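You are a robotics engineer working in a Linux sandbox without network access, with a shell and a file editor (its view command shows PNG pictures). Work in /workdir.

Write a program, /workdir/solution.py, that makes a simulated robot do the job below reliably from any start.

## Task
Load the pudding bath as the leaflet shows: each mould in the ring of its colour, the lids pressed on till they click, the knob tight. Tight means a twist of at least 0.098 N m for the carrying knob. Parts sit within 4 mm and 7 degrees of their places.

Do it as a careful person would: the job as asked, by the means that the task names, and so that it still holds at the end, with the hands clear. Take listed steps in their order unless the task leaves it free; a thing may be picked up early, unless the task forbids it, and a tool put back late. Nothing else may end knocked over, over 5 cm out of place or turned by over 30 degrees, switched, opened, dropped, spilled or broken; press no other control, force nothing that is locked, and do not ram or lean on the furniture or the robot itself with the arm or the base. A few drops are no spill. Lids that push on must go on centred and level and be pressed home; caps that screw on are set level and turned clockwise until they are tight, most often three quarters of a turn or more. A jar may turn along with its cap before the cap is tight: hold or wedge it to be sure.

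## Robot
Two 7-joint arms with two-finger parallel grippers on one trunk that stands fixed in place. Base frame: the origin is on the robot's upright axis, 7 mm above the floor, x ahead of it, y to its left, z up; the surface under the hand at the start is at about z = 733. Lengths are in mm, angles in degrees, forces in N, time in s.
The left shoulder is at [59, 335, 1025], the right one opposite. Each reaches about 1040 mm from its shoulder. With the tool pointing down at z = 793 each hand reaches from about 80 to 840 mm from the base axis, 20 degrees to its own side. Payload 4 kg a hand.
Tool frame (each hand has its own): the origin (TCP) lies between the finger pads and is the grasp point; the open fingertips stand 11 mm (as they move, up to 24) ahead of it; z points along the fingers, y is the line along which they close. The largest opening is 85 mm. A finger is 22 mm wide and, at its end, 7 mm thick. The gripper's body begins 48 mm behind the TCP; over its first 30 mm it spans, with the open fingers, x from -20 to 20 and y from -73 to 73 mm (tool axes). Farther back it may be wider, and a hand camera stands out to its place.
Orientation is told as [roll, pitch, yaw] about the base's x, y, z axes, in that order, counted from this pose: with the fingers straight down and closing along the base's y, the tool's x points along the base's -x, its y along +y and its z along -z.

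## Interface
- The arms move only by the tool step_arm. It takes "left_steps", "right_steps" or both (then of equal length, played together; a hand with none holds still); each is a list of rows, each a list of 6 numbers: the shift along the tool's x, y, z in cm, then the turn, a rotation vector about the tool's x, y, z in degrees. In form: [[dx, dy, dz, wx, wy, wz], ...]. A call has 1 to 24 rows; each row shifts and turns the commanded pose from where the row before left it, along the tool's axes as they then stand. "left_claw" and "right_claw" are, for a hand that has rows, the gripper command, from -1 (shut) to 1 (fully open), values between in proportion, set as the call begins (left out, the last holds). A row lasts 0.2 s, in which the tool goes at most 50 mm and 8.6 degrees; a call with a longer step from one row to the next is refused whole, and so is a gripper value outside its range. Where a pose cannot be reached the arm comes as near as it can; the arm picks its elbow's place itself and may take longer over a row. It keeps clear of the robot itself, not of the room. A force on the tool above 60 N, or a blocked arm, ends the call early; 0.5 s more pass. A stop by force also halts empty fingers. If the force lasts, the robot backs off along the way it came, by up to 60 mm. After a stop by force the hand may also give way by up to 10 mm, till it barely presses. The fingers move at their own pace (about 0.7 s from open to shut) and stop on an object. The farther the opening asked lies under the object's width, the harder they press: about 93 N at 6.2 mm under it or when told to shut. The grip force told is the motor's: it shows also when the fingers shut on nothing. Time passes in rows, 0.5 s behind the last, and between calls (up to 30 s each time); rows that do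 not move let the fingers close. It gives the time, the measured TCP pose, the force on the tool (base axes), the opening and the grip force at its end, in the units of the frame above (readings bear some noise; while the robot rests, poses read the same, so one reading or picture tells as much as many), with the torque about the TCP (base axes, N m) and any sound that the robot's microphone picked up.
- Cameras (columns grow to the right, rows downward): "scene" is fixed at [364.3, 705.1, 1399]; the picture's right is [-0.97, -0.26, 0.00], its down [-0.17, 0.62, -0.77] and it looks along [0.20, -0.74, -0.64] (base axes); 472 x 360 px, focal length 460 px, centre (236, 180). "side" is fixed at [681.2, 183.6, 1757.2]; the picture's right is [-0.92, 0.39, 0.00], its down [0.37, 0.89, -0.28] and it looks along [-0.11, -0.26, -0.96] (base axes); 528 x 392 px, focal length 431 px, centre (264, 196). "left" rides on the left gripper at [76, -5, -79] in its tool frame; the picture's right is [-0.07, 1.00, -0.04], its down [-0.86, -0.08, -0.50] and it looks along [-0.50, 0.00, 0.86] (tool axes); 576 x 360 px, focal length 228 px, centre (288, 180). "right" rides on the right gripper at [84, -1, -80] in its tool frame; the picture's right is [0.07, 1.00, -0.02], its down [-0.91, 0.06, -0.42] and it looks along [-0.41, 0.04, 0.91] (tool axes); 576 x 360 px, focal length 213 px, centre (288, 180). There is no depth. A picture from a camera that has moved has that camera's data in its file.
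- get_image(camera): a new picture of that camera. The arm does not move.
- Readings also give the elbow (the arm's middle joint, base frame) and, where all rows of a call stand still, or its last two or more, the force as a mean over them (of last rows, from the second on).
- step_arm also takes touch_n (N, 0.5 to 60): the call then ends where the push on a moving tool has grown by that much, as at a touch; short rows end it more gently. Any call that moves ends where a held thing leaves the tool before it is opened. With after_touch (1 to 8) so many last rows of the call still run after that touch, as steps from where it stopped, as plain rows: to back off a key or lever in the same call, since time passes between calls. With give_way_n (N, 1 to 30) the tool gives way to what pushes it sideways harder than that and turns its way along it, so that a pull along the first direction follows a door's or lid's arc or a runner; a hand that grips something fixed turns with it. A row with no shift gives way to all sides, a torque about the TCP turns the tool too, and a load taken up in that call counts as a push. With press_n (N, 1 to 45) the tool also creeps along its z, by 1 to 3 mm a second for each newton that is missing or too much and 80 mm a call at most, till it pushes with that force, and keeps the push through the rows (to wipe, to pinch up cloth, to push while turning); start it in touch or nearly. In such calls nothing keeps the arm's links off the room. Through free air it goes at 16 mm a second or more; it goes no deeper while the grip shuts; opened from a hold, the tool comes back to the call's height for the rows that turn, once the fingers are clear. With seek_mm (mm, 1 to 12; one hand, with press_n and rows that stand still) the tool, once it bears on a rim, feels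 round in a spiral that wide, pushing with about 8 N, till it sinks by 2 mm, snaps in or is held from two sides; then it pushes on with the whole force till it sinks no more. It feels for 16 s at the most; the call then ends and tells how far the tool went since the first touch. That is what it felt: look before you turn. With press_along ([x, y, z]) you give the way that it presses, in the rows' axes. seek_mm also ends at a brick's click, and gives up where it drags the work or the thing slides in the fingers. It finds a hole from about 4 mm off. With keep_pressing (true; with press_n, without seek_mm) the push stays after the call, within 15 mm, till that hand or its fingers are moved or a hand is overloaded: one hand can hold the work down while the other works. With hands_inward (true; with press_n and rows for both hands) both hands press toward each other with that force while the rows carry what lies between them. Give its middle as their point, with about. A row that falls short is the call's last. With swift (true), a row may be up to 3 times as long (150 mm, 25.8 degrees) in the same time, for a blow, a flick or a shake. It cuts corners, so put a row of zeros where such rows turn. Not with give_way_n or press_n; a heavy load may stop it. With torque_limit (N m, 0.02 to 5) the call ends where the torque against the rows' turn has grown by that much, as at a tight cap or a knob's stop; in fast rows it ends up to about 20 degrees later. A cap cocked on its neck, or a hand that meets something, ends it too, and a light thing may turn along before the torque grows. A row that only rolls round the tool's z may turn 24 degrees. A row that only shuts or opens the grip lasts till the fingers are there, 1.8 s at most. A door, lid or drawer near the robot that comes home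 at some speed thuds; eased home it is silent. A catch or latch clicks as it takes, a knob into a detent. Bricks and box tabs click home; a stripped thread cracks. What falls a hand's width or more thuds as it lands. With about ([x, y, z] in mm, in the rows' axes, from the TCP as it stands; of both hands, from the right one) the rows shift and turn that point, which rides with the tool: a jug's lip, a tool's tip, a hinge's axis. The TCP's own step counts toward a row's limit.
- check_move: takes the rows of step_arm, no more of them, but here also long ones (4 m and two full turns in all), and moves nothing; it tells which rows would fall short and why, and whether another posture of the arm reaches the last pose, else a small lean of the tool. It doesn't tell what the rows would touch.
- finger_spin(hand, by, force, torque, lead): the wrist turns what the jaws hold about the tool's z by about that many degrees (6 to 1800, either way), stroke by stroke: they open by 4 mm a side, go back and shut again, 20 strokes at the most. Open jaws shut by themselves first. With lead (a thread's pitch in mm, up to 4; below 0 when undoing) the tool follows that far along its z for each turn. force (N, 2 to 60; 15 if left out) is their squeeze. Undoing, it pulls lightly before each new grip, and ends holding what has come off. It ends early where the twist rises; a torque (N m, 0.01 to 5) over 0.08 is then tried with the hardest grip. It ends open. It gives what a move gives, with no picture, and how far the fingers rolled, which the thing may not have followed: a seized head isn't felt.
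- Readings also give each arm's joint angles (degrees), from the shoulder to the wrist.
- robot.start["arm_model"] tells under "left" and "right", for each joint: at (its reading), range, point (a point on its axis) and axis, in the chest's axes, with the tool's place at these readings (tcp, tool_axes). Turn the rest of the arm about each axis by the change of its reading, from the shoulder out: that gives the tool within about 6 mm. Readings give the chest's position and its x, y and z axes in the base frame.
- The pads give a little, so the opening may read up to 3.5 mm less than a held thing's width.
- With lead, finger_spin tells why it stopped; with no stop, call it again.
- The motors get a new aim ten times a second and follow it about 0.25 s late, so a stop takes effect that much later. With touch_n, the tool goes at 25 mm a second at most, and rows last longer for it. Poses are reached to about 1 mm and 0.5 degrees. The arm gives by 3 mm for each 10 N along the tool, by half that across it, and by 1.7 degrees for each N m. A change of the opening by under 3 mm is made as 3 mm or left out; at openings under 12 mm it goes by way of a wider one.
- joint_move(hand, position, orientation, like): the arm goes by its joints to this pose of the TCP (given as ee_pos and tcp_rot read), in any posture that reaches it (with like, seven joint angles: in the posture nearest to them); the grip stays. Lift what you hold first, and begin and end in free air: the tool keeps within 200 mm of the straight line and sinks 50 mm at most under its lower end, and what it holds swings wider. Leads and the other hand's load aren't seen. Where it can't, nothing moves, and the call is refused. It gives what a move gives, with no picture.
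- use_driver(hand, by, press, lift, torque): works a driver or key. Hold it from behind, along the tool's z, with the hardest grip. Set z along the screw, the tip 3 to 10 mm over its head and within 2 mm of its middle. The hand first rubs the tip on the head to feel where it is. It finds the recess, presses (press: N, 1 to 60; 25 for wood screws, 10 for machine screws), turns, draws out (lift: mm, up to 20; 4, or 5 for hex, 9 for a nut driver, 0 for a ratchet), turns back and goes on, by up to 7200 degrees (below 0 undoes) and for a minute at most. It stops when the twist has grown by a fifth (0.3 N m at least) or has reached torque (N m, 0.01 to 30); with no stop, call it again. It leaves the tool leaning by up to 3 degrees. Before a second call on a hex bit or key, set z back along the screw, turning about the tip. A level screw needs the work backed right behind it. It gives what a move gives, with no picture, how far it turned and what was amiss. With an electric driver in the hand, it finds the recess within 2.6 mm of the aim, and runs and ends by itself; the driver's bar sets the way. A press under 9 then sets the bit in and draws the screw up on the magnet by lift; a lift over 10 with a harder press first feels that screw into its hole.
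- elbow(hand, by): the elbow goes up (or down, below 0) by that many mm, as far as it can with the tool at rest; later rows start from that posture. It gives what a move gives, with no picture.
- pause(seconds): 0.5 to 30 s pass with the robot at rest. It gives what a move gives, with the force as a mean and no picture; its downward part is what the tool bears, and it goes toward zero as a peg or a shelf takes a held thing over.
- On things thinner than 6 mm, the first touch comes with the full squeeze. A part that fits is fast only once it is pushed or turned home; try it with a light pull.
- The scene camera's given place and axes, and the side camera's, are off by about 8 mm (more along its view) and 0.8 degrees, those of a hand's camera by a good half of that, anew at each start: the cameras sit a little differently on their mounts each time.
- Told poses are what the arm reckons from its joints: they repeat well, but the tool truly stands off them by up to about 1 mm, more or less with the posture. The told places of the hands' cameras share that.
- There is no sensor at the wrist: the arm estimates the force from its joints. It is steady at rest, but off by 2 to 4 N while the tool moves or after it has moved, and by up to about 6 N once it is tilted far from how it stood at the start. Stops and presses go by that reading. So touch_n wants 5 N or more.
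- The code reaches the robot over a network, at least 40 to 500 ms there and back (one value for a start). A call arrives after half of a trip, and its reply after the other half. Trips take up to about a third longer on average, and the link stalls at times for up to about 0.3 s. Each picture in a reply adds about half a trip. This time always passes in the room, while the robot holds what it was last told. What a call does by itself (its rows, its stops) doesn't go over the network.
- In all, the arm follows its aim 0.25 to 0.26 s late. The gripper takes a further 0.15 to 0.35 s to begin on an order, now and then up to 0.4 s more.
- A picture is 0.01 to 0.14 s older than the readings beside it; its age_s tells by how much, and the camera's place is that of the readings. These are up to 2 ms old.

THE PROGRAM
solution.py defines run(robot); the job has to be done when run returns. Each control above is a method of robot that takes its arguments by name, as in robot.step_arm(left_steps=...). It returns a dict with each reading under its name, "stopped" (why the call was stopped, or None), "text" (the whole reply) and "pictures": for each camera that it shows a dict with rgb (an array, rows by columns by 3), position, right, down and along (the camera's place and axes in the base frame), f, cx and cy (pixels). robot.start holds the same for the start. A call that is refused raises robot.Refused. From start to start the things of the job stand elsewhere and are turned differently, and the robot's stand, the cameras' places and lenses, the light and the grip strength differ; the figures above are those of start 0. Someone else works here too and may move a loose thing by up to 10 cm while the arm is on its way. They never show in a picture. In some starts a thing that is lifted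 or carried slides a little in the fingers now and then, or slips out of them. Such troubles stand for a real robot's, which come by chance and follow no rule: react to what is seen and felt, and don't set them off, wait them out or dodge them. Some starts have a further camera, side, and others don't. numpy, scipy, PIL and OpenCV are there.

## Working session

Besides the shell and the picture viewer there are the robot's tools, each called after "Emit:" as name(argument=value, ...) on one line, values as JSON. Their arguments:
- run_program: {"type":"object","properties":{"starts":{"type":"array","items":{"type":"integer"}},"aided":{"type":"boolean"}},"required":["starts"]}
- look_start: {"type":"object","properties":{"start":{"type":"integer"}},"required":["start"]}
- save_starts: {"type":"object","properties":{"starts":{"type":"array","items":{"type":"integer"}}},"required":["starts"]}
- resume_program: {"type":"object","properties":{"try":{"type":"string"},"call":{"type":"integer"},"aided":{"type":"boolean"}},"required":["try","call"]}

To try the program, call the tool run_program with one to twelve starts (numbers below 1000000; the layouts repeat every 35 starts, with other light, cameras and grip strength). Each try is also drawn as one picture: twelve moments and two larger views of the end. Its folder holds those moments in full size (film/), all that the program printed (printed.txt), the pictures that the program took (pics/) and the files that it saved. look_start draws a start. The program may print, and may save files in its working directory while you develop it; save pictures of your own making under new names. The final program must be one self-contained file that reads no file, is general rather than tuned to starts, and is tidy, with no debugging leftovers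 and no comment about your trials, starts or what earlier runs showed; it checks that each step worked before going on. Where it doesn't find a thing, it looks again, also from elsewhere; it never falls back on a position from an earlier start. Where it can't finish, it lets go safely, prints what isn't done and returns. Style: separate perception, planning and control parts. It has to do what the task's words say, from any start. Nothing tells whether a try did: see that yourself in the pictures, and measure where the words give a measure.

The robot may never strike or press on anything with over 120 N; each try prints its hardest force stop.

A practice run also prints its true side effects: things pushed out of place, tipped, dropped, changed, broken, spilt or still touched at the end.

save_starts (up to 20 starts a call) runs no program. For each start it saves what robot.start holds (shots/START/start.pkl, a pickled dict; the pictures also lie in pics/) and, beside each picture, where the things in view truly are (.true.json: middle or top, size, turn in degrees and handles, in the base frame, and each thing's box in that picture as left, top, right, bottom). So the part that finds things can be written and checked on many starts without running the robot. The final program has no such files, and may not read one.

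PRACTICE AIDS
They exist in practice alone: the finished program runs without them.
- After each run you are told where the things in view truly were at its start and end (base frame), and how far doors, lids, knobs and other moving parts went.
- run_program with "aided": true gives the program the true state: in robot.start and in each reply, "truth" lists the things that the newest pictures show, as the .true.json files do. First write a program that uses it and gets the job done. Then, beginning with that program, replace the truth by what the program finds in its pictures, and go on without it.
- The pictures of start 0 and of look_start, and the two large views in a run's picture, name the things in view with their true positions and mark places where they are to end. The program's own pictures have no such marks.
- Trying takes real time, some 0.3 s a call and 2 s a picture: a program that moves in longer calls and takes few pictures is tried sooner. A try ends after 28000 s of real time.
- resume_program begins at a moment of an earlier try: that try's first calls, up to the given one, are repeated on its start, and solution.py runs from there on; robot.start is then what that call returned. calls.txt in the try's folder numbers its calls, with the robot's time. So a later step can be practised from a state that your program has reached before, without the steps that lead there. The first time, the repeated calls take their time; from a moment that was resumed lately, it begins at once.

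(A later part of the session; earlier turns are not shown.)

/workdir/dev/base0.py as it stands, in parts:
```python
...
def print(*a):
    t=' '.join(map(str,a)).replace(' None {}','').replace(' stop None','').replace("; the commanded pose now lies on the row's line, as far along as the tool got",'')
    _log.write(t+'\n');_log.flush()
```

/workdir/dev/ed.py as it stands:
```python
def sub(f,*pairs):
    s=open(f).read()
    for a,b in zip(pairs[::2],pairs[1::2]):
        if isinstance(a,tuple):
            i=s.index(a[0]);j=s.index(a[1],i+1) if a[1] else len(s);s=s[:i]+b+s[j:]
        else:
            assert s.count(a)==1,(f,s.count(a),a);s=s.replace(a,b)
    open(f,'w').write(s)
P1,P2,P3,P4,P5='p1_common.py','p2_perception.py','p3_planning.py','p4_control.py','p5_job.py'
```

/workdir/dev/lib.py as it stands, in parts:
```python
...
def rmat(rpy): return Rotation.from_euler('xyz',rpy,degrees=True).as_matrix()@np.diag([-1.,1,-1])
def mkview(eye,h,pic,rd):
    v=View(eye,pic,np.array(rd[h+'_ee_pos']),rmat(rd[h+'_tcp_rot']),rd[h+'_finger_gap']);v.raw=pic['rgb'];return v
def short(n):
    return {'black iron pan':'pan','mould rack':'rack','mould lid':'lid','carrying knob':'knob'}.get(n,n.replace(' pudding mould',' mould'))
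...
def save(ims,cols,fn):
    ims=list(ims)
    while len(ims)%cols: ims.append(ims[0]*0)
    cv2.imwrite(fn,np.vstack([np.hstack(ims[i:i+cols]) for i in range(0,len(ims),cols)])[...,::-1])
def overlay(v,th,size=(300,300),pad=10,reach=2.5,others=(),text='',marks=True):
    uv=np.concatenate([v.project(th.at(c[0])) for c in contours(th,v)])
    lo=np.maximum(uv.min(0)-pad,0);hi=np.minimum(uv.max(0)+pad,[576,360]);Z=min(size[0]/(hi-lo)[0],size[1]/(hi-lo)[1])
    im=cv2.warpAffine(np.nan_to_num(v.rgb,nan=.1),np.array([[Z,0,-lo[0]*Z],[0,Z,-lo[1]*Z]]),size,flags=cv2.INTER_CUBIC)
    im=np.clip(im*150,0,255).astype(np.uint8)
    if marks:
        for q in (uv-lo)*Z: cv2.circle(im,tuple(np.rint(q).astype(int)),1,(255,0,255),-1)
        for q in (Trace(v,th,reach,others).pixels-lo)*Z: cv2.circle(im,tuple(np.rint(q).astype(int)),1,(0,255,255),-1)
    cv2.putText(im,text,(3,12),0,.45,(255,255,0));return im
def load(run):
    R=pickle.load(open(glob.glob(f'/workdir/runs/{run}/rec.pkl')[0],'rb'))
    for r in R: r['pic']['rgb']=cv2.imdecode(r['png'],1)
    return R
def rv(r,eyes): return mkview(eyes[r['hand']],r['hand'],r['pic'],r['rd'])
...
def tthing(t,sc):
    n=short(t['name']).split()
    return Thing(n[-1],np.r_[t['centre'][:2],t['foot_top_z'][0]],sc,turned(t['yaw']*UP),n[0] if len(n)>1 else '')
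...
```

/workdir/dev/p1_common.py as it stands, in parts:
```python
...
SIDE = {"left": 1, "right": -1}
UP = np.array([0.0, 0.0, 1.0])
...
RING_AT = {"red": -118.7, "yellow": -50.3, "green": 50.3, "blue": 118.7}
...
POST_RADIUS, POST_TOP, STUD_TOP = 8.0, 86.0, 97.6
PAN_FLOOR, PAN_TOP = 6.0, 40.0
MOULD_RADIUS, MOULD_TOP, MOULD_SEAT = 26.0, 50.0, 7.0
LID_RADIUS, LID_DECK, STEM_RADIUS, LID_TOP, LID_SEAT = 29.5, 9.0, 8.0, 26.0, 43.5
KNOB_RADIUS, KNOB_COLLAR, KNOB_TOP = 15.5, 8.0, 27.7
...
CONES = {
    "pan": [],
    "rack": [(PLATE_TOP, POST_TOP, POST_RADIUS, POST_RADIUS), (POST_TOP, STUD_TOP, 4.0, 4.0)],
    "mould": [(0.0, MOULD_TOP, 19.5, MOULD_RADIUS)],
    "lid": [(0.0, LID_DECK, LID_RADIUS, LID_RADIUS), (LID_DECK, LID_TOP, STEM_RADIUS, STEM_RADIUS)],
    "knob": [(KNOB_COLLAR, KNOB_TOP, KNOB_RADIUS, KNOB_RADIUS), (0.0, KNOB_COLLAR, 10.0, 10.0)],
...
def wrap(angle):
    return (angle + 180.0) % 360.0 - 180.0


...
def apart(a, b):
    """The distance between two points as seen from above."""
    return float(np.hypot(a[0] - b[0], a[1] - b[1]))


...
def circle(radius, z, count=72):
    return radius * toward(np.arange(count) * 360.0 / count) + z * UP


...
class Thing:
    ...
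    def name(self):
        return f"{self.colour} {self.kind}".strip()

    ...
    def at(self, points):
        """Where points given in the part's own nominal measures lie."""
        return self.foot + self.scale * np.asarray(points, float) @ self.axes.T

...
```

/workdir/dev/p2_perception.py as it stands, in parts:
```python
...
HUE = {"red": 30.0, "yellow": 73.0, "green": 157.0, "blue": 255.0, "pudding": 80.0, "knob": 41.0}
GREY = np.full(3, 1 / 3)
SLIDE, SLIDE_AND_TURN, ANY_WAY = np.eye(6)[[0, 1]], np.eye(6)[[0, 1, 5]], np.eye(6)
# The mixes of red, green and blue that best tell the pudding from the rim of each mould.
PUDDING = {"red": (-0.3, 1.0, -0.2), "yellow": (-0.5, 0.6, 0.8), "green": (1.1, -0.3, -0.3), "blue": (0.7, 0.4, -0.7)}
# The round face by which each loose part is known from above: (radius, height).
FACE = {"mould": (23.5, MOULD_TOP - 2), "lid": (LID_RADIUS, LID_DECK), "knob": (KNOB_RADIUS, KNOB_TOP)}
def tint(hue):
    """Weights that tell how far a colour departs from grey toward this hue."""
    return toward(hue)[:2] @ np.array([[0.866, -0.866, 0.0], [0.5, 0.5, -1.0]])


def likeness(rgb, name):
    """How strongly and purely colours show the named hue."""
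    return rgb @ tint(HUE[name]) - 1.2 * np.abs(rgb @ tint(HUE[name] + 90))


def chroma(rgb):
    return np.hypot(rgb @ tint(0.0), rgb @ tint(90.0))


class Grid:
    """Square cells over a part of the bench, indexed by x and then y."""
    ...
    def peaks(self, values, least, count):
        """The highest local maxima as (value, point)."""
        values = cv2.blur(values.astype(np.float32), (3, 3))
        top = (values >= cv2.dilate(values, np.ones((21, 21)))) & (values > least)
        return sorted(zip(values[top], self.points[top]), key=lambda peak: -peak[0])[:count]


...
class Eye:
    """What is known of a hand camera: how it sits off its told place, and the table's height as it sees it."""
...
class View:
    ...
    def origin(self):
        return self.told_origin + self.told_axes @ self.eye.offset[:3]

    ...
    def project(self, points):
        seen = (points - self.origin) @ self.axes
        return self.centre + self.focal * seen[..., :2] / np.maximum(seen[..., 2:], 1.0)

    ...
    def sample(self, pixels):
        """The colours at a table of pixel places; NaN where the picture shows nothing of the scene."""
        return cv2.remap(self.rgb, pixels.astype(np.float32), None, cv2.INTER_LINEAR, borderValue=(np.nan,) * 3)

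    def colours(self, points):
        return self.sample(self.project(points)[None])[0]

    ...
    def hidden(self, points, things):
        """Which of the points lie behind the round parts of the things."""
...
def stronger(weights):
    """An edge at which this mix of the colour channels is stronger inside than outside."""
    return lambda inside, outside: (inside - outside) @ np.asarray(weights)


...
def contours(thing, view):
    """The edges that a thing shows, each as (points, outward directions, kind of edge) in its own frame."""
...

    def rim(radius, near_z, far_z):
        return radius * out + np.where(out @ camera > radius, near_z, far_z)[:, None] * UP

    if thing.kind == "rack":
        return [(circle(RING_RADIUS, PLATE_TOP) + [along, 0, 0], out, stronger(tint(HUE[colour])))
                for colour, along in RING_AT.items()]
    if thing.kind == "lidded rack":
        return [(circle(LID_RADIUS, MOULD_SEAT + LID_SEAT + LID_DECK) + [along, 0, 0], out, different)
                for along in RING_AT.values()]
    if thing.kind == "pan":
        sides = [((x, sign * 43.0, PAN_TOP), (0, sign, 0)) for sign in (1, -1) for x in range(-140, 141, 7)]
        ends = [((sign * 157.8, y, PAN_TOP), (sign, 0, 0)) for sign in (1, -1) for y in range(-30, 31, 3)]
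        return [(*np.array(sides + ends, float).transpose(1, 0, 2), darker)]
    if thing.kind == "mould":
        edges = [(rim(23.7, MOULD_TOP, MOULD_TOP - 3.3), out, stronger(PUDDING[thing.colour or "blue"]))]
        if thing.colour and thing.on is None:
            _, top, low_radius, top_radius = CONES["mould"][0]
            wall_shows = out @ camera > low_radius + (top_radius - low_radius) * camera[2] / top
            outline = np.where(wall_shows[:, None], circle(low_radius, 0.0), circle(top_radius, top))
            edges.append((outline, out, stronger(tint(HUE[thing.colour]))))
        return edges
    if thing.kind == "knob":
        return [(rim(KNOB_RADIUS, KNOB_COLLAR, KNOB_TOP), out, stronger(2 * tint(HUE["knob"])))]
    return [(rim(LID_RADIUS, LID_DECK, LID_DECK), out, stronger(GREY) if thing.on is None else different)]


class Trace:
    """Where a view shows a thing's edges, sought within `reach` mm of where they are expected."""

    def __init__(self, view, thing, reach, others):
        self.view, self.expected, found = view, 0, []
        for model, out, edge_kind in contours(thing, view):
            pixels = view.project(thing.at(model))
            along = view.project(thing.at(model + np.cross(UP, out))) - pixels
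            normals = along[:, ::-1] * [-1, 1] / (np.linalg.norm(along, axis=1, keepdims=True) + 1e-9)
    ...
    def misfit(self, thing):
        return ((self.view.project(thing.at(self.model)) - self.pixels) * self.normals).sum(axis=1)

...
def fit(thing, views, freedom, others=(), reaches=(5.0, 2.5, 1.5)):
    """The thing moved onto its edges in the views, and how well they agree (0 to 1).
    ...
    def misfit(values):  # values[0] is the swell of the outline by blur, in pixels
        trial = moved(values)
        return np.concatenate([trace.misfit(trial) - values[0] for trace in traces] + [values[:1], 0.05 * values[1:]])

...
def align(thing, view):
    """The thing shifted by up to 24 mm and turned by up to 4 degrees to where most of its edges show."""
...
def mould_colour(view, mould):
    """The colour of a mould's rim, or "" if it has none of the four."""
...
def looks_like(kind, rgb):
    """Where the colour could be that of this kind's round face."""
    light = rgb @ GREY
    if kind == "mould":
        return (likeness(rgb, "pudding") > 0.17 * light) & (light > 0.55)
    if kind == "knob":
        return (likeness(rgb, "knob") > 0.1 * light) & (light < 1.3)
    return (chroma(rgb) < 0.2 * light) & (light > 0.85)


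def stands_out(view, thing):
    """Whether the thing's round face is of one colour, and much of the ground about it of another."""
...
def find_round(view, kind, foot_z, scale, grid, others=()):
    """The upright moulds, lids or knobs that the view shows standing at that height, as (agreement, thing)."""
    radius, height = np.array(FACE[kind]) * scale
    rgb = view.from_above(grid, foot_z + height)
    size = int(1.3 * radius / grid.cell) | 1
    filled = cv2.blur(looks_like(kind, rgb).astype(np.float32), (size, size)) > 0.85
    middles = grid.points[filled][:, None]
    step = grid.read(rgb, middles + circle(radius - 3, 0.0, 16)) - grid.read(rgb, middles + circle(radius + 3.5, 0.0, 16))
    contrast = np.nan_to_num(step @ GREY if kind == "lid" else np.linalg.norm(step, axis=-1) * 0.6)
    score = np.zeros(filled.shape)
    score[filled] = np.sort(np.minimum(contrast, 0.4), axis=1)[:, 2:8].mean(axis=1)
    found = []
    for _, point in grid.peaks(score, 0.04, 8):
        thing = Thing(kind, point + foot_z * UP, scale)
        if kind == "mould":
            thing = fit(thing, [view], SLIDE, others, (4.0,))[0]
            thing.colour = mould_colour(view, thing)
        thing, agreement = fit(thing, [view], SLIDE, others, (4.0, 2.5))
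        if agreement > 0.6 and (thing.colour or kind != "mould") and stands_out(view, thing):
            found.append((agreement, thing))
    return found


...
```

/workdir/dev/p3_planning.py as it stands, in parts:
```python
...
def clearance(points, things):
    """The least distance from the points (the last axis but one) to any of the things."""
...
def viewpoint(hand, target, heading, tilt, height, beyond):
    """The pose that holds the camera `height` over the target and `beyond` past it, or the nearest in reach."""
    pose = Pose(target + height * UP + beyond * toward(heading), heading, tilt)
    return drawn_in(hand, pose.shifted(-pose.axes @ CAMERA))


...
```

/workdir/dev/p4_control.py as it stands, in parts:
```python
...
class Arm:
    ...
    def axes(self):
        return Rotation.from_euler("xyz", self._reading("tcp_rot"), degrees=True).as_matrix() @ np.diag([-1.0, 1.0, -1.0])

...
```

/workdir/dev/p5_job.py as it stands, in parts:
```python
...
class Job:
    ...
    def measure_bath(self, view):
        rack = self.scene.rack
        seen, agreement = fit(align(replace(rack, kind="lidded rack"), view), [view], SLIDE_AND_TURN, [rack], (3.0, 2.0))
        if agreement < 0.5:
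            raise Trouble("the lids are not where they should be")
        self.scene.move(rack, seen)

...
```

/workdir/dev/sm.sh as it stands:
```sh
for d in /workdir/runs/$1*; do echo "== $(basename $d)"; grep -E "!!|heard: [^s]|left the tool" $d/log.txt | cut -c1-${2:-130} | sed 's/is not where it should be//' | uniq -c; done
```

```bash
cd /workdir/dev; sh sm.sh 017 90 | grep -v "SOFT the yellow\|no green" ; for s in 4 5; do echo; sed -n '/>> seat_rack\/approach/,/TROUBLE/p' ../runs/017_start$s/log.txt | grep -v " pic \|^>>" | cut -c1-140 | sed -n '5,14p'; done;  grep -h watch_load ../runs/017_start[01367]/log.txt | awk -F'err' '{print $2}' | sed 's/tyaw [-0-9]* //' | tr -d ' ' | tr '\n' ' '
```

```text
== 017_start0
== 017_start1
      1 !! TROUBLE approach the yellow mould is not where it was
== 017_start2
== 017_start3
      1 !! MISS red mould 26
      1 !! MISS lid 46
      1 !! SOFT the lid 
== 017_start4
      1 !! TROUBLE seat the rack does not go onto the pan
      3 !! TROUBLE calibrate the views of the rack do not agree
== 017_start5
      1    #44 t86 l x9 [705.6, 37.4, 861.6] h-52.2 t24.3 F [0.9, 0.3, 0.8] Mz -0.15 gap 0.00 60.4
      1 !! TROUBLE set_down the rack slipped out of the fingers
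      2 !! SOFT the rack 
      1 !! TROUBLE set_down the red mould found nothing to rest on
      1 !! SOFT the rack 
      1 !! TROUBLE set_down the red mould found nothing to rest on
      1 !! SOFT the rack 
      1 !! TROUBLE set_down the red mould found nothing to rest on
      1 !! SOFT the rack 
      1 !! TROUBLE set_down the red mould found nothing to rest on
== 017_start6
== 017_start7

   #40 t86 r x18 [772.6, -57.6, 820.9] h41.2 t15.0 F [2.3, -1.4, -0.5] Mz 0.02 gap 38.40 0.00 {'touch_n': 6.0} 
   #41 t88 r x4 [771.8, -58.2, 814.8] h41.2 t15.0 F [1.3, 1.9, -0.8] Mz -0.09 gap 38.40 0.10 {'touch_n': 6.0} 
   #42 t90 r x2 [771.7, -58.1, 814.9] h41.2 t15.1 F [0.4, 0.9, -0.5] Mz -0.17 gap 15.90 87.00  
   #43 t92 r x9 [667.0, -95.4, 873.9] h40.8 t14.8 F [2.7, 1.1, -2.9] Mz -0.23 gap 15.90 86.60  
  = watch_load slid 0.0 rack [668.9, -93.9, 804.4] yaw -90.5 lean 0.3 | err [-1.1, -0.9, 3.4] tyaw -93 ttilt 0
   #45 t94 r x2 [667.6, -95.0, 868.3] h40.3 t15.3 F [3.0, 0.3, -3.9] Mz -0.01 gap 15.90 86.70  
   #46 t96 r x4 [666.3, -94.8, 864.6] h40.3 t15.3 F [1.7, -0.6, -2.8] Mz 0.09 gap 15.90 86.00 {'touch_n': 6.0} 
   #47 t98 r x4 [666.4, -95.9, 858.7] h40.3 t15.3 F [1.1, 1.7, -2.4] Mz 0.07 gap 15.90 86.70 {'touch_n': 6.0} 
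   #48 t101 r x16 [667.3, -93.7, 831.4] h40.4 t15.1 F [1.2, 0.6, -1.7] Mz 0.28 gap 15.90 86.80 {'touch_n': 6.0} ['stopped in row 12 (right h
   #49 t102 r x8 [666.9, -94.7, 831.5] h40.3 t15.2 F [0.5, 1.7, -2.8] Mz 0.10 gap 15.90 86.30 {'touch_n': 6.0} ['stopped in row 4 (right han

   #41 t80 l x17 [785.2, 10.4, 809.6] h-54.0 t23.9 F [0.7, 0.0, 1.1] Mz -0.18 gap 37.20 0.10 {'touch_n': 6.0} 
   #42 t82 l x4 [786.0, 11.2, 804.5] h-54.0 t24.0 F [-0.1, 0.4, 2.6] Mz -0.24 gap 37.20 0.00 {'touch_n': 6.0} 
   #43 t84 l x2 [785.6, 10.5, 805.0] h-54.0 t24.2 F [-0.7, 1.4, 2.5] Mz -0.31 gap 14.80 76.90  
   #44 t86 l x9 [705.6, 37.4, 861.6] h-52.2 t24.3 F [0.9, 0.3, 0.8] Mz -0.15 gap 0.00 60.40  ['stopped in row 7 (left hand): the held thing 
!! TROUBLE set_down the rack slipped out of the fingers
[-1.2,0.3,1.0]ttilt0 [-0.5,0.7,-0.2]ttilt0 [-0.1,-0.6,-0.8]ttilt0 [-0.3,0.1,-1.1]ttilt0 [0.8,-0.1,-0.7]ttilt1 [-1.0,0.4,0.2]ttilt0 [-1.6,0.7,0.2]ttilt1 [0.3,0.3,-0.2]ttilt1 [-0.0,0.2,-0.0]ttilt0 [-0.6,0.7,0.2]ttilt0 [0.1,-0.0,0.1]ttilt0 [-0.9,-0.5,0.4]ttilt0 [-0.5,1.4,2.1]ttilt1 [-0.3,-0.3,-0.8]ttilt0 [-1.0,-0.1,0.3]ttilt0 [0.8,-0.4,0.2]ttilt0 [-0.4,-0.5,-0.3]ttilt0 [0.0,0.3,-0.1]ttilt0 [-0.1,0.1,-2.1]ttilt1 [-0.4,-0.2,-0.9]ttilt0 [-0.5,-0.4,0.3]ttilt0 [0.5,-0.4,-1.2]ttilt0 [-1.0,-0.1,-1.3]ttilt1 [0.5,0.7,1.4]ttilt1 [-0.8,-0.3,-0.1]ttilt0 [-0.8,-0.5,-1.7]ttilt0 [0.2,-0.2,-1.0]ttilt0 [0.3,-0.1,0.4]ttilt0 [-1.1,0.1,-2.0]ttilt1 [1.2,-0.0,0.1]ttilt0 [0.2,-0.7,-0.1]ttilt0 [0.1,0.1,0.2]ttilt0 [0.3,-0.9,-0.1]ttilt0 [0.2,0.0,0.5]ttilt0 [-0.2,0.5,-0.1]ttilt0 [0.2,-0.5,0.4]ttilt0 [0.4,-0.9,0.0]ttilt0 [0.5,0.3,0.1]ttilt1 [-0.0,-0.3,0.7]ttilt0 [1.0,-1.1,-0.3]ttilt0 [0.4,0.6,-0.0]ttilt0 [-0.5,0.1,-0.0]ttilt0 [0.6,0.1,-0.9]ttilt0 [-0.1,-0.1,-0.2]ttilt0 [0.2,0.3,-0.4]ttilt0 [-0.4,-0.2,0.6]ttilt0 [0.0,-0.2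,-1.2]ttilt0 [-0.4,-0.2,-0.6]ttilt0 [-0.8,0.2,-0.9]ttilt0 [0.1,-0.3,0.1]ttilt0 
```

```bash
cd /workdir/dev; cat >> lib.py <<'EOF'
def eyes_of(run):
    eyes={k:Eye() for k in SIDE};h=None;s=None
    for l in open(f'/workdir/runs/{run}/log.txt'):
        m=re.search(r' pic \d+ (\w+)',l)
        if m:h=m[1]
        if '= calibrate' in l and not eyes[h].calibrated:
            z=float(re.search(r'rack \[.*?, .*?, (.*?)\]',l)[1]);first=s is None;s=float(re.search(r' s (\S+)',l)[1])
            eyes[h]=Eye(np.array(l[l.rindex('[')+1:l.rindex(']')].split(),float),z-(0 if first or z<T+3 else PAN_FLOOR*s),True);T=eyes[h].table
    for e in eyes.values():
        if not e.calibrated: e.table=T
    return eyes,s
def jobs(*pats):
    for pat in pats:
        for d in sorted(glob.glob('/workdir/runs/'+pat)):
            run=os.path.basename(d);eyes,s=eyes_of(run);yield run,load(run),eyes,s
def rough(r,eyes):
    e=eyes[r['hand']];c=e.calibrated;e.calibrated=False;v=rv(r,eyes);e.calibrated=c;return v
def pmap(f,items):
    import multiprocessing as mp
    cv2.setNumThreads(1)
    with mp.get_context('fork').Pool(2) as p: return p.map(f,items,1)
def runs(*pats): return [os.path.basename(d) for pat in pats for d in sorted(glob.glob('/workdir/runs/'+pat))]
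EOF
cat > t8.py <<'EOF'
import os;os.environ['OMP_NUM_THREADS']='1';os.environ['OPENBLAS_NUM_THREADS']='1'
from lib import *
from collections import defaultdict,Counter
def one(run):
    S=[];bad=[];miss=[];R=load(run);eyes,s=eyes_of(run);n=0
    for i,r in enumerate(R):
        near='approach' in r['tag']
        if not(near or (r['tag'].endswith('survey') and (i<8 or i>15))): continue
        n+=not near
        if n>24 and not near: continue
        v=rough(r,eyes) if i<8 else rv(r,eyes);T=v.eye.table
        things=[tthing(t,s) for t in r['truth'] if short(t['name']).split()[-1] in CONES]
        parts=[p for p in things if p.kind in FACE and p.foot[2]<T+4]
        F=[(a,th) for k in FACE for a,th in find_round(v,k,T,s,Grid())]
        for a,th in F:
            if not any(p.name==th.name and apart(p.foot,th.foot)<20 for p in parts) and clearance(th.foot[None],[p for p in things if p.kind=='pan'])>5: bad.append(overlay(v,th,(110,110),20,text=f'{th.name[:6]} {a:.2f}',marks=False))
        for p in parts:
            rr,z=FACE[p.kind];pts=p.at(circle(rr+4,z))
            if not np.isfinite(v.colours(pts)).all() or v.hidden(pts,[q for q in things if q is not p]).mean()>.1: continue
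            ob=np.degrees(np.arctan2(apart(v.origin,p.foot),v.origin[2]-p.foot[2]-z))
            a=[(a,apart(p.foot,th.foot)) for a,th in F if th.name==p.name and apart(p.foot,th.foot)<20]
            if ob<45:
                S.append(((p.name,'near' if np.linalg.norm(v.origin-p.foot)<220 else 'far'),a[0] if a else (0,np.nan)))
                if not a:
                    q,ag=fit(p,[v],SLIDE,(),(4.,2.5));why=f"{ag:.2f}"+('' if stands_out(v,q) else ' S')+(' C' if p.colour and mould_colour(v,q)!=p.colour else '')+('' if looks_like(p.kind,v.colours(p.at(circle(.6*rr,z)))).mean()>.85 else ' L')
                    miss.append(overlay(v,q,(110,110),14,text=f'{run[9:]}.{i} {why}',marks=False))
    return S,bad,miss
S=defaultdict(list);bad=[];miss=[]
for s,b,m in pmap(one,runs(*sys.argv[1:])):
    bad+=b;miss+=m
    for k,a in s:S[k].append(a)
for k in sorted(S): a=np.array(S[k]);print(*k,len(a),np.mean(a[:,0]>0).round(2),np.percentile(a[:,0],[5,25,50]).round(2),np.nanpercentile(a[:,1],[50,100]).round(1))
print(len(bad),len(miss));save(bad[:23]+[np.zeros((110,110,3),np.uint8)]+miss[:36],12,'a.png')
EOF
sed -i 's/(3,12),0,.45,(255,255,0));return im/(2,10),0,.36,(255,255,0));return im/' lib.py; time python t8.py '017*' '014_start0'
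```

```text
blue mould far 37 1.0 [0.78 0.86 0.9 ] [0.9 9.9]
blue mould near 6 1.0 [0.78 0.82 0.84] [0.5 0.7]
green mould far 39 0.97 [0.81 0.89 0.96] [ 1.3 11.3]
green mould near 5 1.0 [0.82 0.83 0.83] [0.3 0.8]
knob far 53 0.94 [0.38 0.99 1.  ] [1.6 6. ]
knob near 8 1.0 [0.7  0.76 0.83] [1.  1.6]
lid far 168 0.98 [0.94 1.   1.  ] [ 1.1 11.5]
lid near 10 1.0 [0.96 0.98 1.  ] [0.8 1.4]
red mould far 32 1.0 [0.89 0.97 0.98] [1.  9.7]
red mould near 11 1.0 [0.82 0.84 0.85] [0.6 1.3]
yellow mould far 32 0.88 [0.   0.65 0.73] [1.5 9.8]
yellow mould near 11 0.82 [0.   0.61 0.66] [0.4 1.2]
16 13
real	0m18.847s
user	0m34.850s
sys	0m0.927s
```

View /workdir/dev/a.png

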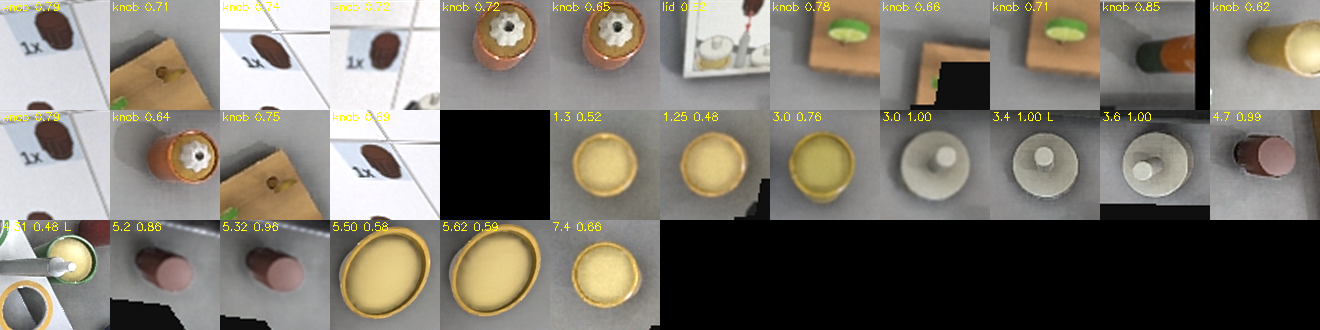

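```bash
cd /workdir/dev; cat > t9.py <<'EOF'
from lib import *
A=[];B=[];K=[];prof=[];V={}
for run,R,eyes,s in jobs('017*','014_start[013]'):
    for i,r in enumerate(R):
        v=rv(r,eyes);T=v.eye.table
        if i in(0,4):V.setdefault(r['hand'],[]).append((rough(r,eyes),r['rd']))
        things=[tthing(t,s) for t in r['truth'] if short(t['name']).split()[-1] in CONES]
        for p in things:
            if p.name not in('yellow mould','knob') or 'set_down' in r['tag']: continue
            rr,z=FACE[p.kind];pts=p.at(circle(rr+3,z))
            if not np.isfinite(v.colours(pts)).all() or v.hidden(pts,[q for q in things if q is not p]).mean()>.1: continue
            if apart(v.origin,p.foot)>v.origin[2]-p.foot[2]-z: continue
            if p.kind=='knob':
                c=np.median(v.colours(p.at(circle(8,z))),0);K.append((np.degrees(np.arctan2(c@tint(90.),c@tint(0.))),chroma(c)/(c@GREY),c@GREY));continue
            if np.linalg.norm(v.origin-p.foot)>260: continue
            p,a=fit(p,[v],SLIDE,(),(2.,1.5))
            m,out,_=contours(p,v)[0];cam=(v.origin-p.foot)@p.axes/s;near=out@cam>23.7
            P=np.log(np.stack([v.colours(p.at(m+d*out)) for d in (-3,-2,-1,0,1,2,3)],1));P-=P[:,:1]
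            prof.append([np.median(P[near],0) if near.sum()>5 else P[0]*np.nan,np.median(P[~near],0)]);A.append(P[:,4]-P[:,2]);B.append(P[:,2]-P[:,0])
K=np.array(K);print(len(K),np.percentile(K,[0,5,50,95,100],axis=0).round(2).T)
print(np.nanmedian(prof,0).transpose(0,2,1).round(2));A=np.vstack(A);B=np.vstack(B);w=np.linalg.solve(np.cov(A.T)+np.cov(B.T),A.mean(0));w/=abs(w).max();print(w,np.percentile(A@w,[5,25,50,75]).round(3),np.percentile(B@w,[5,50,95]).round(3))
pickle.dump({h:[(v.told_origin,v.told_axes) for v,_ in V[h]] for h in V},open('/tmp/x.pkl','wb'))
g=Grid(((300,-500),(921,461)),40.)
def cover(places,H):
    N=[]
    for k in range(len(V['left'])):
        n=0
        for h in SIDE:
            v,rd=V[h][k];o=v.told_origin.copy()
            for x,y in places:
                P=viewpoint(h,np.array([x,y*SIDE[h]-30.,740]),0.,26.,H,0.);v.told_origin=o+P.tcp-rd[h+'_ee_pos']
                pts=g.points.reshape(-1,1,3)+circle(24,785,12);ok=np.isfinite(v.sample(v.project(pts))).all((1,2))&(np.linalg.norm(pts.mean(1)[:,:2]-v.origin[:2],axis=1)<1.15*(H-45));n=n+ok
            v.told_origin=o
        N.append(n)
    for row in np.min(N,0).reshape(g.points.shape[:2]):print(''.join(map(str,row)))
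    print()
cover([(370,110),(400,310),(720,290),(720,90)],360.)
EOF
python t9.py
```

```text
123 [[31.77 34.82 40.02 50.82 52.15]
 [ 0.24  0.28  0.53  0.68  0.72]
 [ 0.4   0.42  0.52  0.79  0.89]]
[[[ 0.   -0.05 -0.03  0.18  0.17  0.11 -0.12]
  [ 0.   -0.06 -0.08  0.11  0.09  0.04 -0.17]
  [ 0.   -0.1  -0.2  -0.16 -0.14 -0.2  -0.18]]

 [[ 0.   -0.07 -0.17 -0.29 -0.15  0.07  0.06]
  [ 0.   -0.08 -0.2  -0.35 -0.26  0.01  0.04]
  [ 0.   -0.1  -0.3  -0.76 -0.79 -0.2   0.02]]]
[ 1.         -0.83369143 -0.02784199] [-0.015  0.036  0.062  0.084] [-0.026  0.017  0.077]
0011100112112111110011110
1111111222234222121111111
1111112333334333331111211
1122222333334333322222211
1122222333333333322222211
1122222333333333322222211
1122222222333333322222211
1111111111121111101111111
0001101111122101111001101
1101112222122221111111111
1111112322233222221111211
1112223333344333332222211
1112223333344333332222211
1112222333334333332222211
1112222333334333332222111
1112222222222222222221111
```

```bash
cd /workdir/dev; cat > t10.py <<'EOF'
from lib import *
import lib
from collections import defaultdict
S=defaultdict(list);base=lib.contours
def hued(w): return lambda a,b:(a/(a@GREY+.1)[...,None]-b/(b@GREY+.1)[...,None])@np.asarray(w)
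VAR={'old':lambda c:stronger(PUDDING[c]),'log':lambda c:hued({'red':(-.5,.7,0),'yellow':(-.5,0,.8),'green':(.7,-.5,0),'blue':(.4,0,-.4)}[c])}
for run,R,eyes,s in jobs('017_start[0-367]','014_start[013]'):
    for i,r in enumerate(R):
        if 'set_down' in r['tag'] or 'survey' in r['tag']: continue
        v=rv(r,eyes);T=v.eye.table
        things=[tthing(t,s) for t in r['truth'] if short(t['name']).split()[-1] in CONES]
        for p in things:
            if p.kind!='mould' or p.foot[2]>T+20: continue
            on=p.foot[2]>T+6;p.foot[2]=T+13*s*on
            pts=p.at(circle(28,50))
            if not np.isfinite(v.colours(pts)).all() or v.hidden(pts,[q for q in things if q is not p]).mean()>.1: continue
            if apart(v.origin,p.foot)>v.origin[2]-p.foot[2]-50 or np.linalg.norm(v.origin-p.foot)>260: continue
            lib.contours=base;p,a=fit(p,[v],SLIDE,(),(2.,1.5));k=np.linalg.norm(v.origin-p.at(50*UP))/v.focal/s
            C=base(p,v);m,out,_=C[0];cam=(v.origin-p.foot)@p.axes/s;near=out@cam>23.7
            for name,(m,kind) in {**{n:(m,f(p.colour)) for n,f in VAR.items()},'out'+'LS'[int(on)]:(C[1][0],C[1][2])}.items():
                for side,sel in (('near',near),('far',~near)):
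                    if sel.sum()<12: continue
                    lib.contours=lambda *a:[(m[sel],out[sel],kind)];t=Trace(v,p,2.,());e=t.misfit(p)
                    if len(e)>3:S[p.colour,name,side].append((-np.median(e)*k,(abs(e-np.median(e))<.9).sum()/t.expected))
for c in RING_AT:
  for n in ('old','log','outL','outS'):
    print(c,n,*[f"| {side} n{len(a)} off {np.median(a[:,0]):.2f} sd {a[:,0].std():.2f} ok {a[:,1].mean():.2f}" for side in('near','far') for a in [np.array(S[c,n,side])]])
EOF
python t10.py
```

```text
red old | near n30 off -0.27 sd 0.12 ok 0.98 | far n31 off -0.40 sd 0.10 ok 0.99
red log | near n30 off -0.21 sd 0.10 ok 1.00 | far n31 off -0.06 sd 0.13 ok 0.99
red outL | near n9 off 0.60 sd 0.34 ok 0.68 | far n9 off -0.14 sd 0.05 ok 1.00
red outS | near n21 off 0.23 sd 0.76 ok 0.47 | far n22 off 0.10 sd 0.15 ok 0.93
yellow old | near n46 off -0.84 sd 1.19 ok 0.68 | far n49 off -0.62 sd 0.60 ok 0.77
yellow log | near n46 off -1.14 sd 0.76 ok 0.83 | far n49 off -0.58 sd 0.57 ok 0.77
yellow outL | near n10 off 0.29 sd 0.15 ok 0.81 | far n10 off 0.04 sd 0.14 ok 0.99
yellow outS | near n36 off -0.02 sd 1.05 ok 0.47 | far n39 off -0.06 sd 0.55 ok 0.85
green old | near n37 off -0.29 sd 0.14 ok 0.95 | far n38 off -0.43 sd 0.08 ok 0.93
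green log | near n37 off -0.23 sd 0.25 ok 0.99 | far n38 off 0.33 sd 0.25 ok 0.89
green outL | near n7 off 0.53 sd 0.31 ok 0.35 | far n7 off -0.15 sd 0.04 ok 1.00
green outS | near n30 off 0.04 sd 0.79 ok 0.37 | far n31 off 0.05 sd 0.21 ok 0.95
blue old | near n19 off -0.26 sd 0.07 ok 1.00 | far n19 off -0.39 sd 0.07 ok 0.99
blue log | near n19 off -0.22 sd 0.10 ok 1.00 | far n19 off 0.48 sd 0.19 ok 0.88
blue outL | near n8 off 0.81 sd 0.18 ok 0.77 | far n8 off -0.07 sd 0.04 ok 1.00
blue outS | near n11 off 0.15 sd 0.53 ok 0.42 | far n11 off 0.08 sd 0.14 ok 0.97
```

```bash
cd /workdir/dev; cat > v2.py <<'EOF'
from lib import *
# v2.py tagregex name runs..
ims=[]
for run,R,eyes,s in jobs(*sys.argv[3:]):
    for i,r in enumerate(R):
        if re.search(sys.argv[1],r['tag']):
            v=rv(r,eyes);c=[tthing(t,s) for t in r['truth'] if short(t['name'])==sys.argv[2]]
            if c: ims.append(overlay(v,min(c,key=lambda p:apart(p.foot,r['rd'][r['hand']+'_ee_pos'])),(160,160),8,text=f'{run[9:]}.{i}',marks=False))
save(ims[:24],8,'a.png')
EOF
python v2.py '^seat_mould:yellow$|seat:yellow mould$' 'yellow mould' '017_start[0-367]' '014_start[03]'; cp a.png b.png; python v2.py 'set_down:knob|^tighten_knob$|approach:knob' knob '017_start[01367]'; python -c "
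import cv2,numpy as np;cv2.imwrite('a.png',np.vstack([cv2.imread('b.png'),cv2.imread('a.png')]))"
```

```text
(no output)
```

View /workdir/dev/a.png

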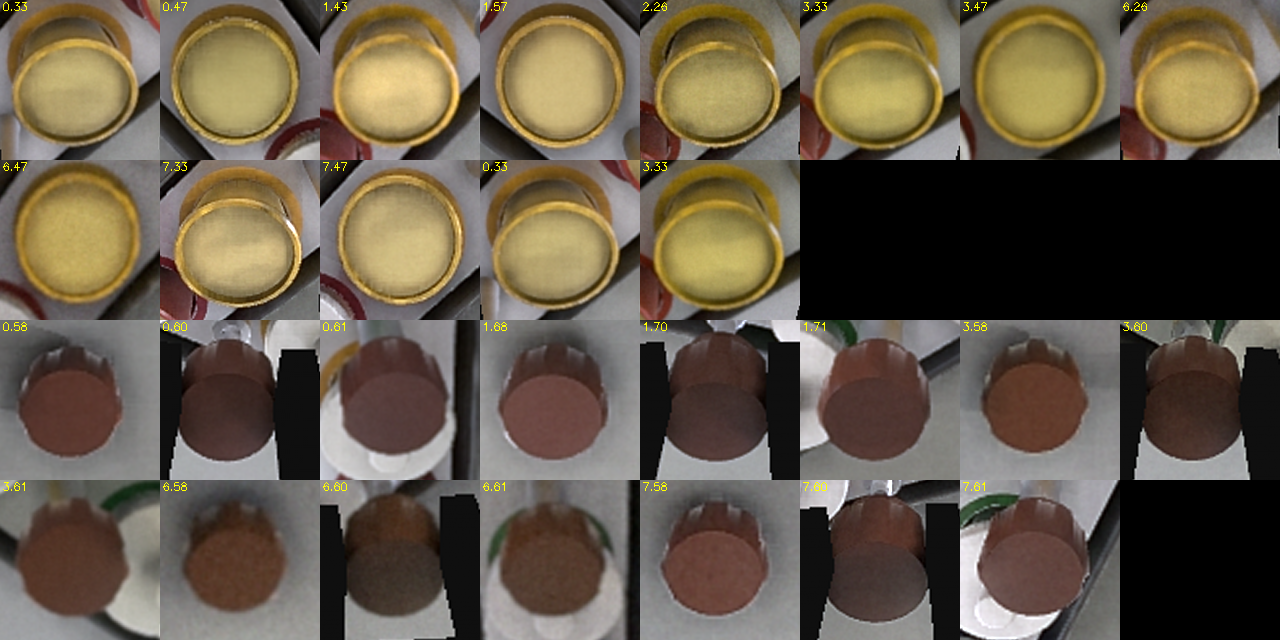

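```bash
cd /workdir/dev; python - <<'EOF'
from ed import *
sub(P2,('    if thing.kind == "mould":\n        edges','class Trace'),
'''    if thing.kind == "mould":
        hollow = 0.0 if thing.colour == "yellow" else 3.3  # a yellow wall hardly differs from the pudding
        edges = [(rim(23.4, MOULD_TOP, MOULD_TOP - hollow), out, stronger(PUDDING[thing.colour or "blue"]))]
        if thing.colour:
            _, top, low_radius, top_radius = CONES["mould"][0]
            wall_shows = out @ camera > low_radius + (top_radius - low_radius) * camera[2] / top
            outline = np.where(wall_shows[:, None], circle(low_radius, 0.0), circle(top_radius, top))
            clear = ~wall_shows | (thing.on is None)
            edges.append((outline[clear], out[clear], stronger(tint(HUE[thing.colour]))))
        return edges
    if thing.kind == "knob":
        return [(rim(KNOB_RADIUS, KNOB_COLLAR, KNOB_TOP), out, stronger(2 * tint(HUE["knob"]) - 0.5 * bool(thing.on) * GREY))]
    if thing.on is None:
        return [(circle(LID_RADIUS, LID_DECK), out, stronger(GREY))]
    return [(rim(LID_RADIUS, 0.0, LID_DECK), out, different)]


''',
'"yellow": (-0.5, 0.6, 0.8)','"yellow": (-0.9, 0.0, 0.4)',
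'''        return [(circle(LID_RADIUS, MOULD_SEAT + LID_SEAT + LID_DECK) + [along, 0, 0], out, different)
                for along in RING_AT.values()]''',
'''        return [(rim(LID_RADIUS, 0.0, LID_DECK, (along, 0.0, MOULD_SEAT + LID_SEAT)), out, different) for along in RING_AT.values()]''',
'''    def rim(radius, near_z, far_z):
        return radius * out + np.where(out @ camera > radius, near_z, far_z)[:, None] * UP''',
'''    def rim(radius, near_z, far_z, about=(0.0, 0.0, 0.0)):
        return about + radius * out + np.where(out @ (camera - about) > radius, near_z, far_z)[:, None] * UP''',
'(likeness(rgb, "knob") > 0.1 * light) & (light < 1.3)','(likeness(rgb, "knob") > 0.1 * light) & (light < 1.15)',
'(light > 0.85)','(light > 0.65)',
'grid.peaks(score, 0.04, 8)','grid.peaks(score, 0.03, 12)')
sub(P1,'19.5, MOULD_RADIUS','20.0, MOULD_RADIUS')
EOF
python t8.py '017*' '014_start0'; cp a.png b.png
cat > t11.py <<'EOF'
import os;os.environ['OMP_NUM_THREADS']='1';os.environ['OPENBLAS_NUM_THREADS']='1'
from lib import *
from collections import defaultdict
H={'rack':STUD_TOP,'mould':MOULD_TOP,'lid':LID_TOP,'knob':KNOB_TOP,'pan':PAN_TOP}
def tt(t,s):
    p=tthing(t,s);p.foot[2]=t['centre'][2]-H[p.kind]*s/2;return p
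def one(run):
    out=[];R=load(run);eyes,s=eyes_of(run)
    for i,r in enumerate(R):
        tag=r['tag'];h=r['hand'];tcp=np.array(r['rd'][h+'_ee_pos']);A=rmat(r['rd'][h+'_tcp_rot'])
        if 'survey' in tag or 'approach' in tag: continue
        v=rv(r,eyes);things=[tt(t,s) for t in r['truth'] if short(t['name']).split()[-1] in CONES]
        def get(n): return min((p for p in things if p.name==n),key=lambda p:np.linalg.norm(p.foot-tcp),default=None)
        def meas(key,p,fr=SLIDE):
            if p is None: return
            p.on=1;q,a=fit(align(p,v),[v],fr,[t for t in things if (t is not p or p.kind=='rack') and (p.kind!='lidded rack' or t.kind in('rack','knob'))],(3.,2.));out.append((key,[*(q.foot-p.foot)@A,wrap(q.yaw-p.yaw)*(len(fr)>2),a],run,i))
        if m:=re.search('set_down:(.*)$',tag):
            p=get(m[1])
            if p is None: continue
            p.on=1;fr=np.array([[*A[:,0],0,0,0],[*A[:,1],0,0,0],[*A[:,2],0,0,0]]+[[0,0,0,*A[:,1]]]*(p.kind!='knob')+[[0,0,0,0,0,1]]*(p.kind=='rack'))
            q,a=fit(p,[v],fr,[p] if p.kind=='rack' else (),(4.,2.,1.));out.append(('held '+p.name,[*(q.foot-p.foot)@A,wrap(q.yaw-p.yaw) if p.kind=='rack' else np.degrees(q.axes[:,2]@np.cross(A[:,1],UP)),a],run,i))
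        elif m:=re.search('^seat_mould:(\w+)$',tag): meas('after '+m[1],get(m[1]+' mould'))
        elif m:=re.search('seat:(\w+ mould)$',tag): meas('over '+m[1],get(m[1]))
        elif re.search('^close_mould:\w+$',tag): meas('lid on',get('lid'))
        elif tag=='tighten_knob': meas('knob on',get('knob'))
        elif re.search('seat_mould.*seat:rack$',tag): meas('rack',get('rack'),SLIDE_AND_TURN)
        elif tag in('check','set_knob/seat:rack') and get('rack'): meas('bath '+tag[:5],replace(get('rack'),kind='lidded rack'),SLIDE_AND_TURN);meas('pan '+tag[:5],get('pan'),SLIDE_AND_TURN)
    return out
S=defaultdict(list)
for o in pmap(one,runs(*sys.argv[1:])):
    for k,a,run,i in o:S[k].append(a)
np.set_printoptions(suppress=True)
for k in sorted(S): a=np.array(S[k]);print(k,len(a),'mean',a[:,:4].mean(0).round(1),'sd',a[:,:4].std(0).round(1),'agr',np.percentile(a[:,4],[0,50]).round(2))
EOF
python -W ignore t11.py '017_start[0-367]'
```

```text
blue mould far 37 1.0 [0.84 0.9  0.94] [ 0.9 10. ]
blue mould near 6 1.0 [0.85 0.89 0.92] [0.4 0.7]
green mould far 39 0.97 [0.82 0.92 0.97] [ 1.3 11.2]
green mould near 5 1.0 [0.8  0.85 0.88] [0.4 0.7]
knob far 53 0.94 [0.38 0.99 1.  ] [1.6 6. ]
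knob near 8 1.0 [0.7  0.76 0.83] [1.  1.6]
lid far 168 1.0 [0.96 1.   1.  ] [ 1.1 11.5]
lid near 10 1.0 [0.96 0.98 1.  ] [0.8 1.4]
red mould far 32 1.0 [0.92 0.98 1.  ] [1.  9.8]
red mould near 11 1.0 [0.85 0.91 0.94] [0.7 1.3]
yellow mould far 32 1.0 [0.75 0.85 0.92] [ 1.2 10.6]
yellow mould near 11 1.0 [0.9  0.92 0.95] [0.5 1.4]
18 4
after blue 5 mean [-0.   0.3  0.   0. ] sd [0.4 0.5 0.  0. ] agr [0.98 0.99]
after green 5 mean [-0.  0. -0.  0.] sd [0.4 0.3 0.  0. ] agr [0.94 0.98]
after red 6 mean [-0.2  0.  -0.   0. ] sd [0.3 0.5 0.  0. ] agr [0.89 0.98]
after yellow 6 mean [ 0.2  0.3 -0.   0. ] sd [0.4 0.4 0.  0. ] agr [0.89 0.95]
bath check 5 mean [0.1 0.2 0.  0.2] sd [0.4 0.6 0.2 0.3] agr [0.78 0.83]
bath set_k 5 mean [ 0.5  0.1  0.  -0.3] sd [0.5 1.4 0.  0.2] agr [0.64 0.85]
held blue mould 5 mean [ 2.8 -0.3 -3.8 -1.1] sd [0.5 0.9 0.8 0.5] agr [0. 0.]
held green mould 5 mean [ 2.2 -0.1 -2.6 -0.7] sd [1.  0.4 0.9 0.4] agr [0.   0.82]
held knob 5 mean [-2.1  0.1  3.5  0. ] sd [1.4 0.7 1.4 0. ] agr [0.73 0.9 ]
held lid 20 mean [ 0.4 -0.   0.2  1.6] sd [0.6 0.7 1.2 2.5] agr [0.71 0.95]
held rack 6 mean [-0.1 -0.2  0.2 -0.1] sd [0.6 0.6 0.7 0.2] agr [1. 1.]
held red mould 6 mean [ 0.1 -0.3 -0.1 -0.3] sd [0.8 0.5 1.2 0.7] agr [0.74 0.97]
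held yellow mould 6 mean [-7.7  0.4 10.7  3.2] sd [3.6 1.6 4.3 2.5] agr [0.   0.04]
knob on 5 mean [ 1.1 -0.2  0.   0. ] sd [0.5 0.3 0.1 0. ] agr [0.58 0.76]
lid on 20 mean [ 0.1  0.  -0.   0. ] sd [0.4 0.6 0.1 0. ] agr [0.67 0.86]
over blue mould 5 mean [-0.1  0.  -0.   0. ] sd [0.3 0.4 0.1 0. ] agr [0.91 0.97]
over green mould 5 mean [-0.2 -0.1 -0.   0. ] sd [0.1 0.2 0.  0. ] agr [0.83 0.9 ]
over red mould 5 mean [-0.4 -0.  -0.   0. ] sd [0.4 0.7 0.  0. ] agr [0.88 0.88]
over yellow mould 5 mean [-0.1 -0.1 -0.   0. ] sd [0.6 0.9 0.  0. ] agr [0.81 0.89]
pan check 5 mean [ -0.5 -15.8  -0.3  -0.2] sd [0.4 0.6 0.2 0.2] agr [0.87 0.93]
pan set_k 5 mean [ -1.2 -14.9   0.3   0.3] sd [6.7 2.1 0.4 0.4] agr [0.56 0.69]
rack 22 mean [ 0.1 -0.  -0.  -0.2] sd [0.6 0.7 0.  0.2] agr [0.78 1.  ]
```

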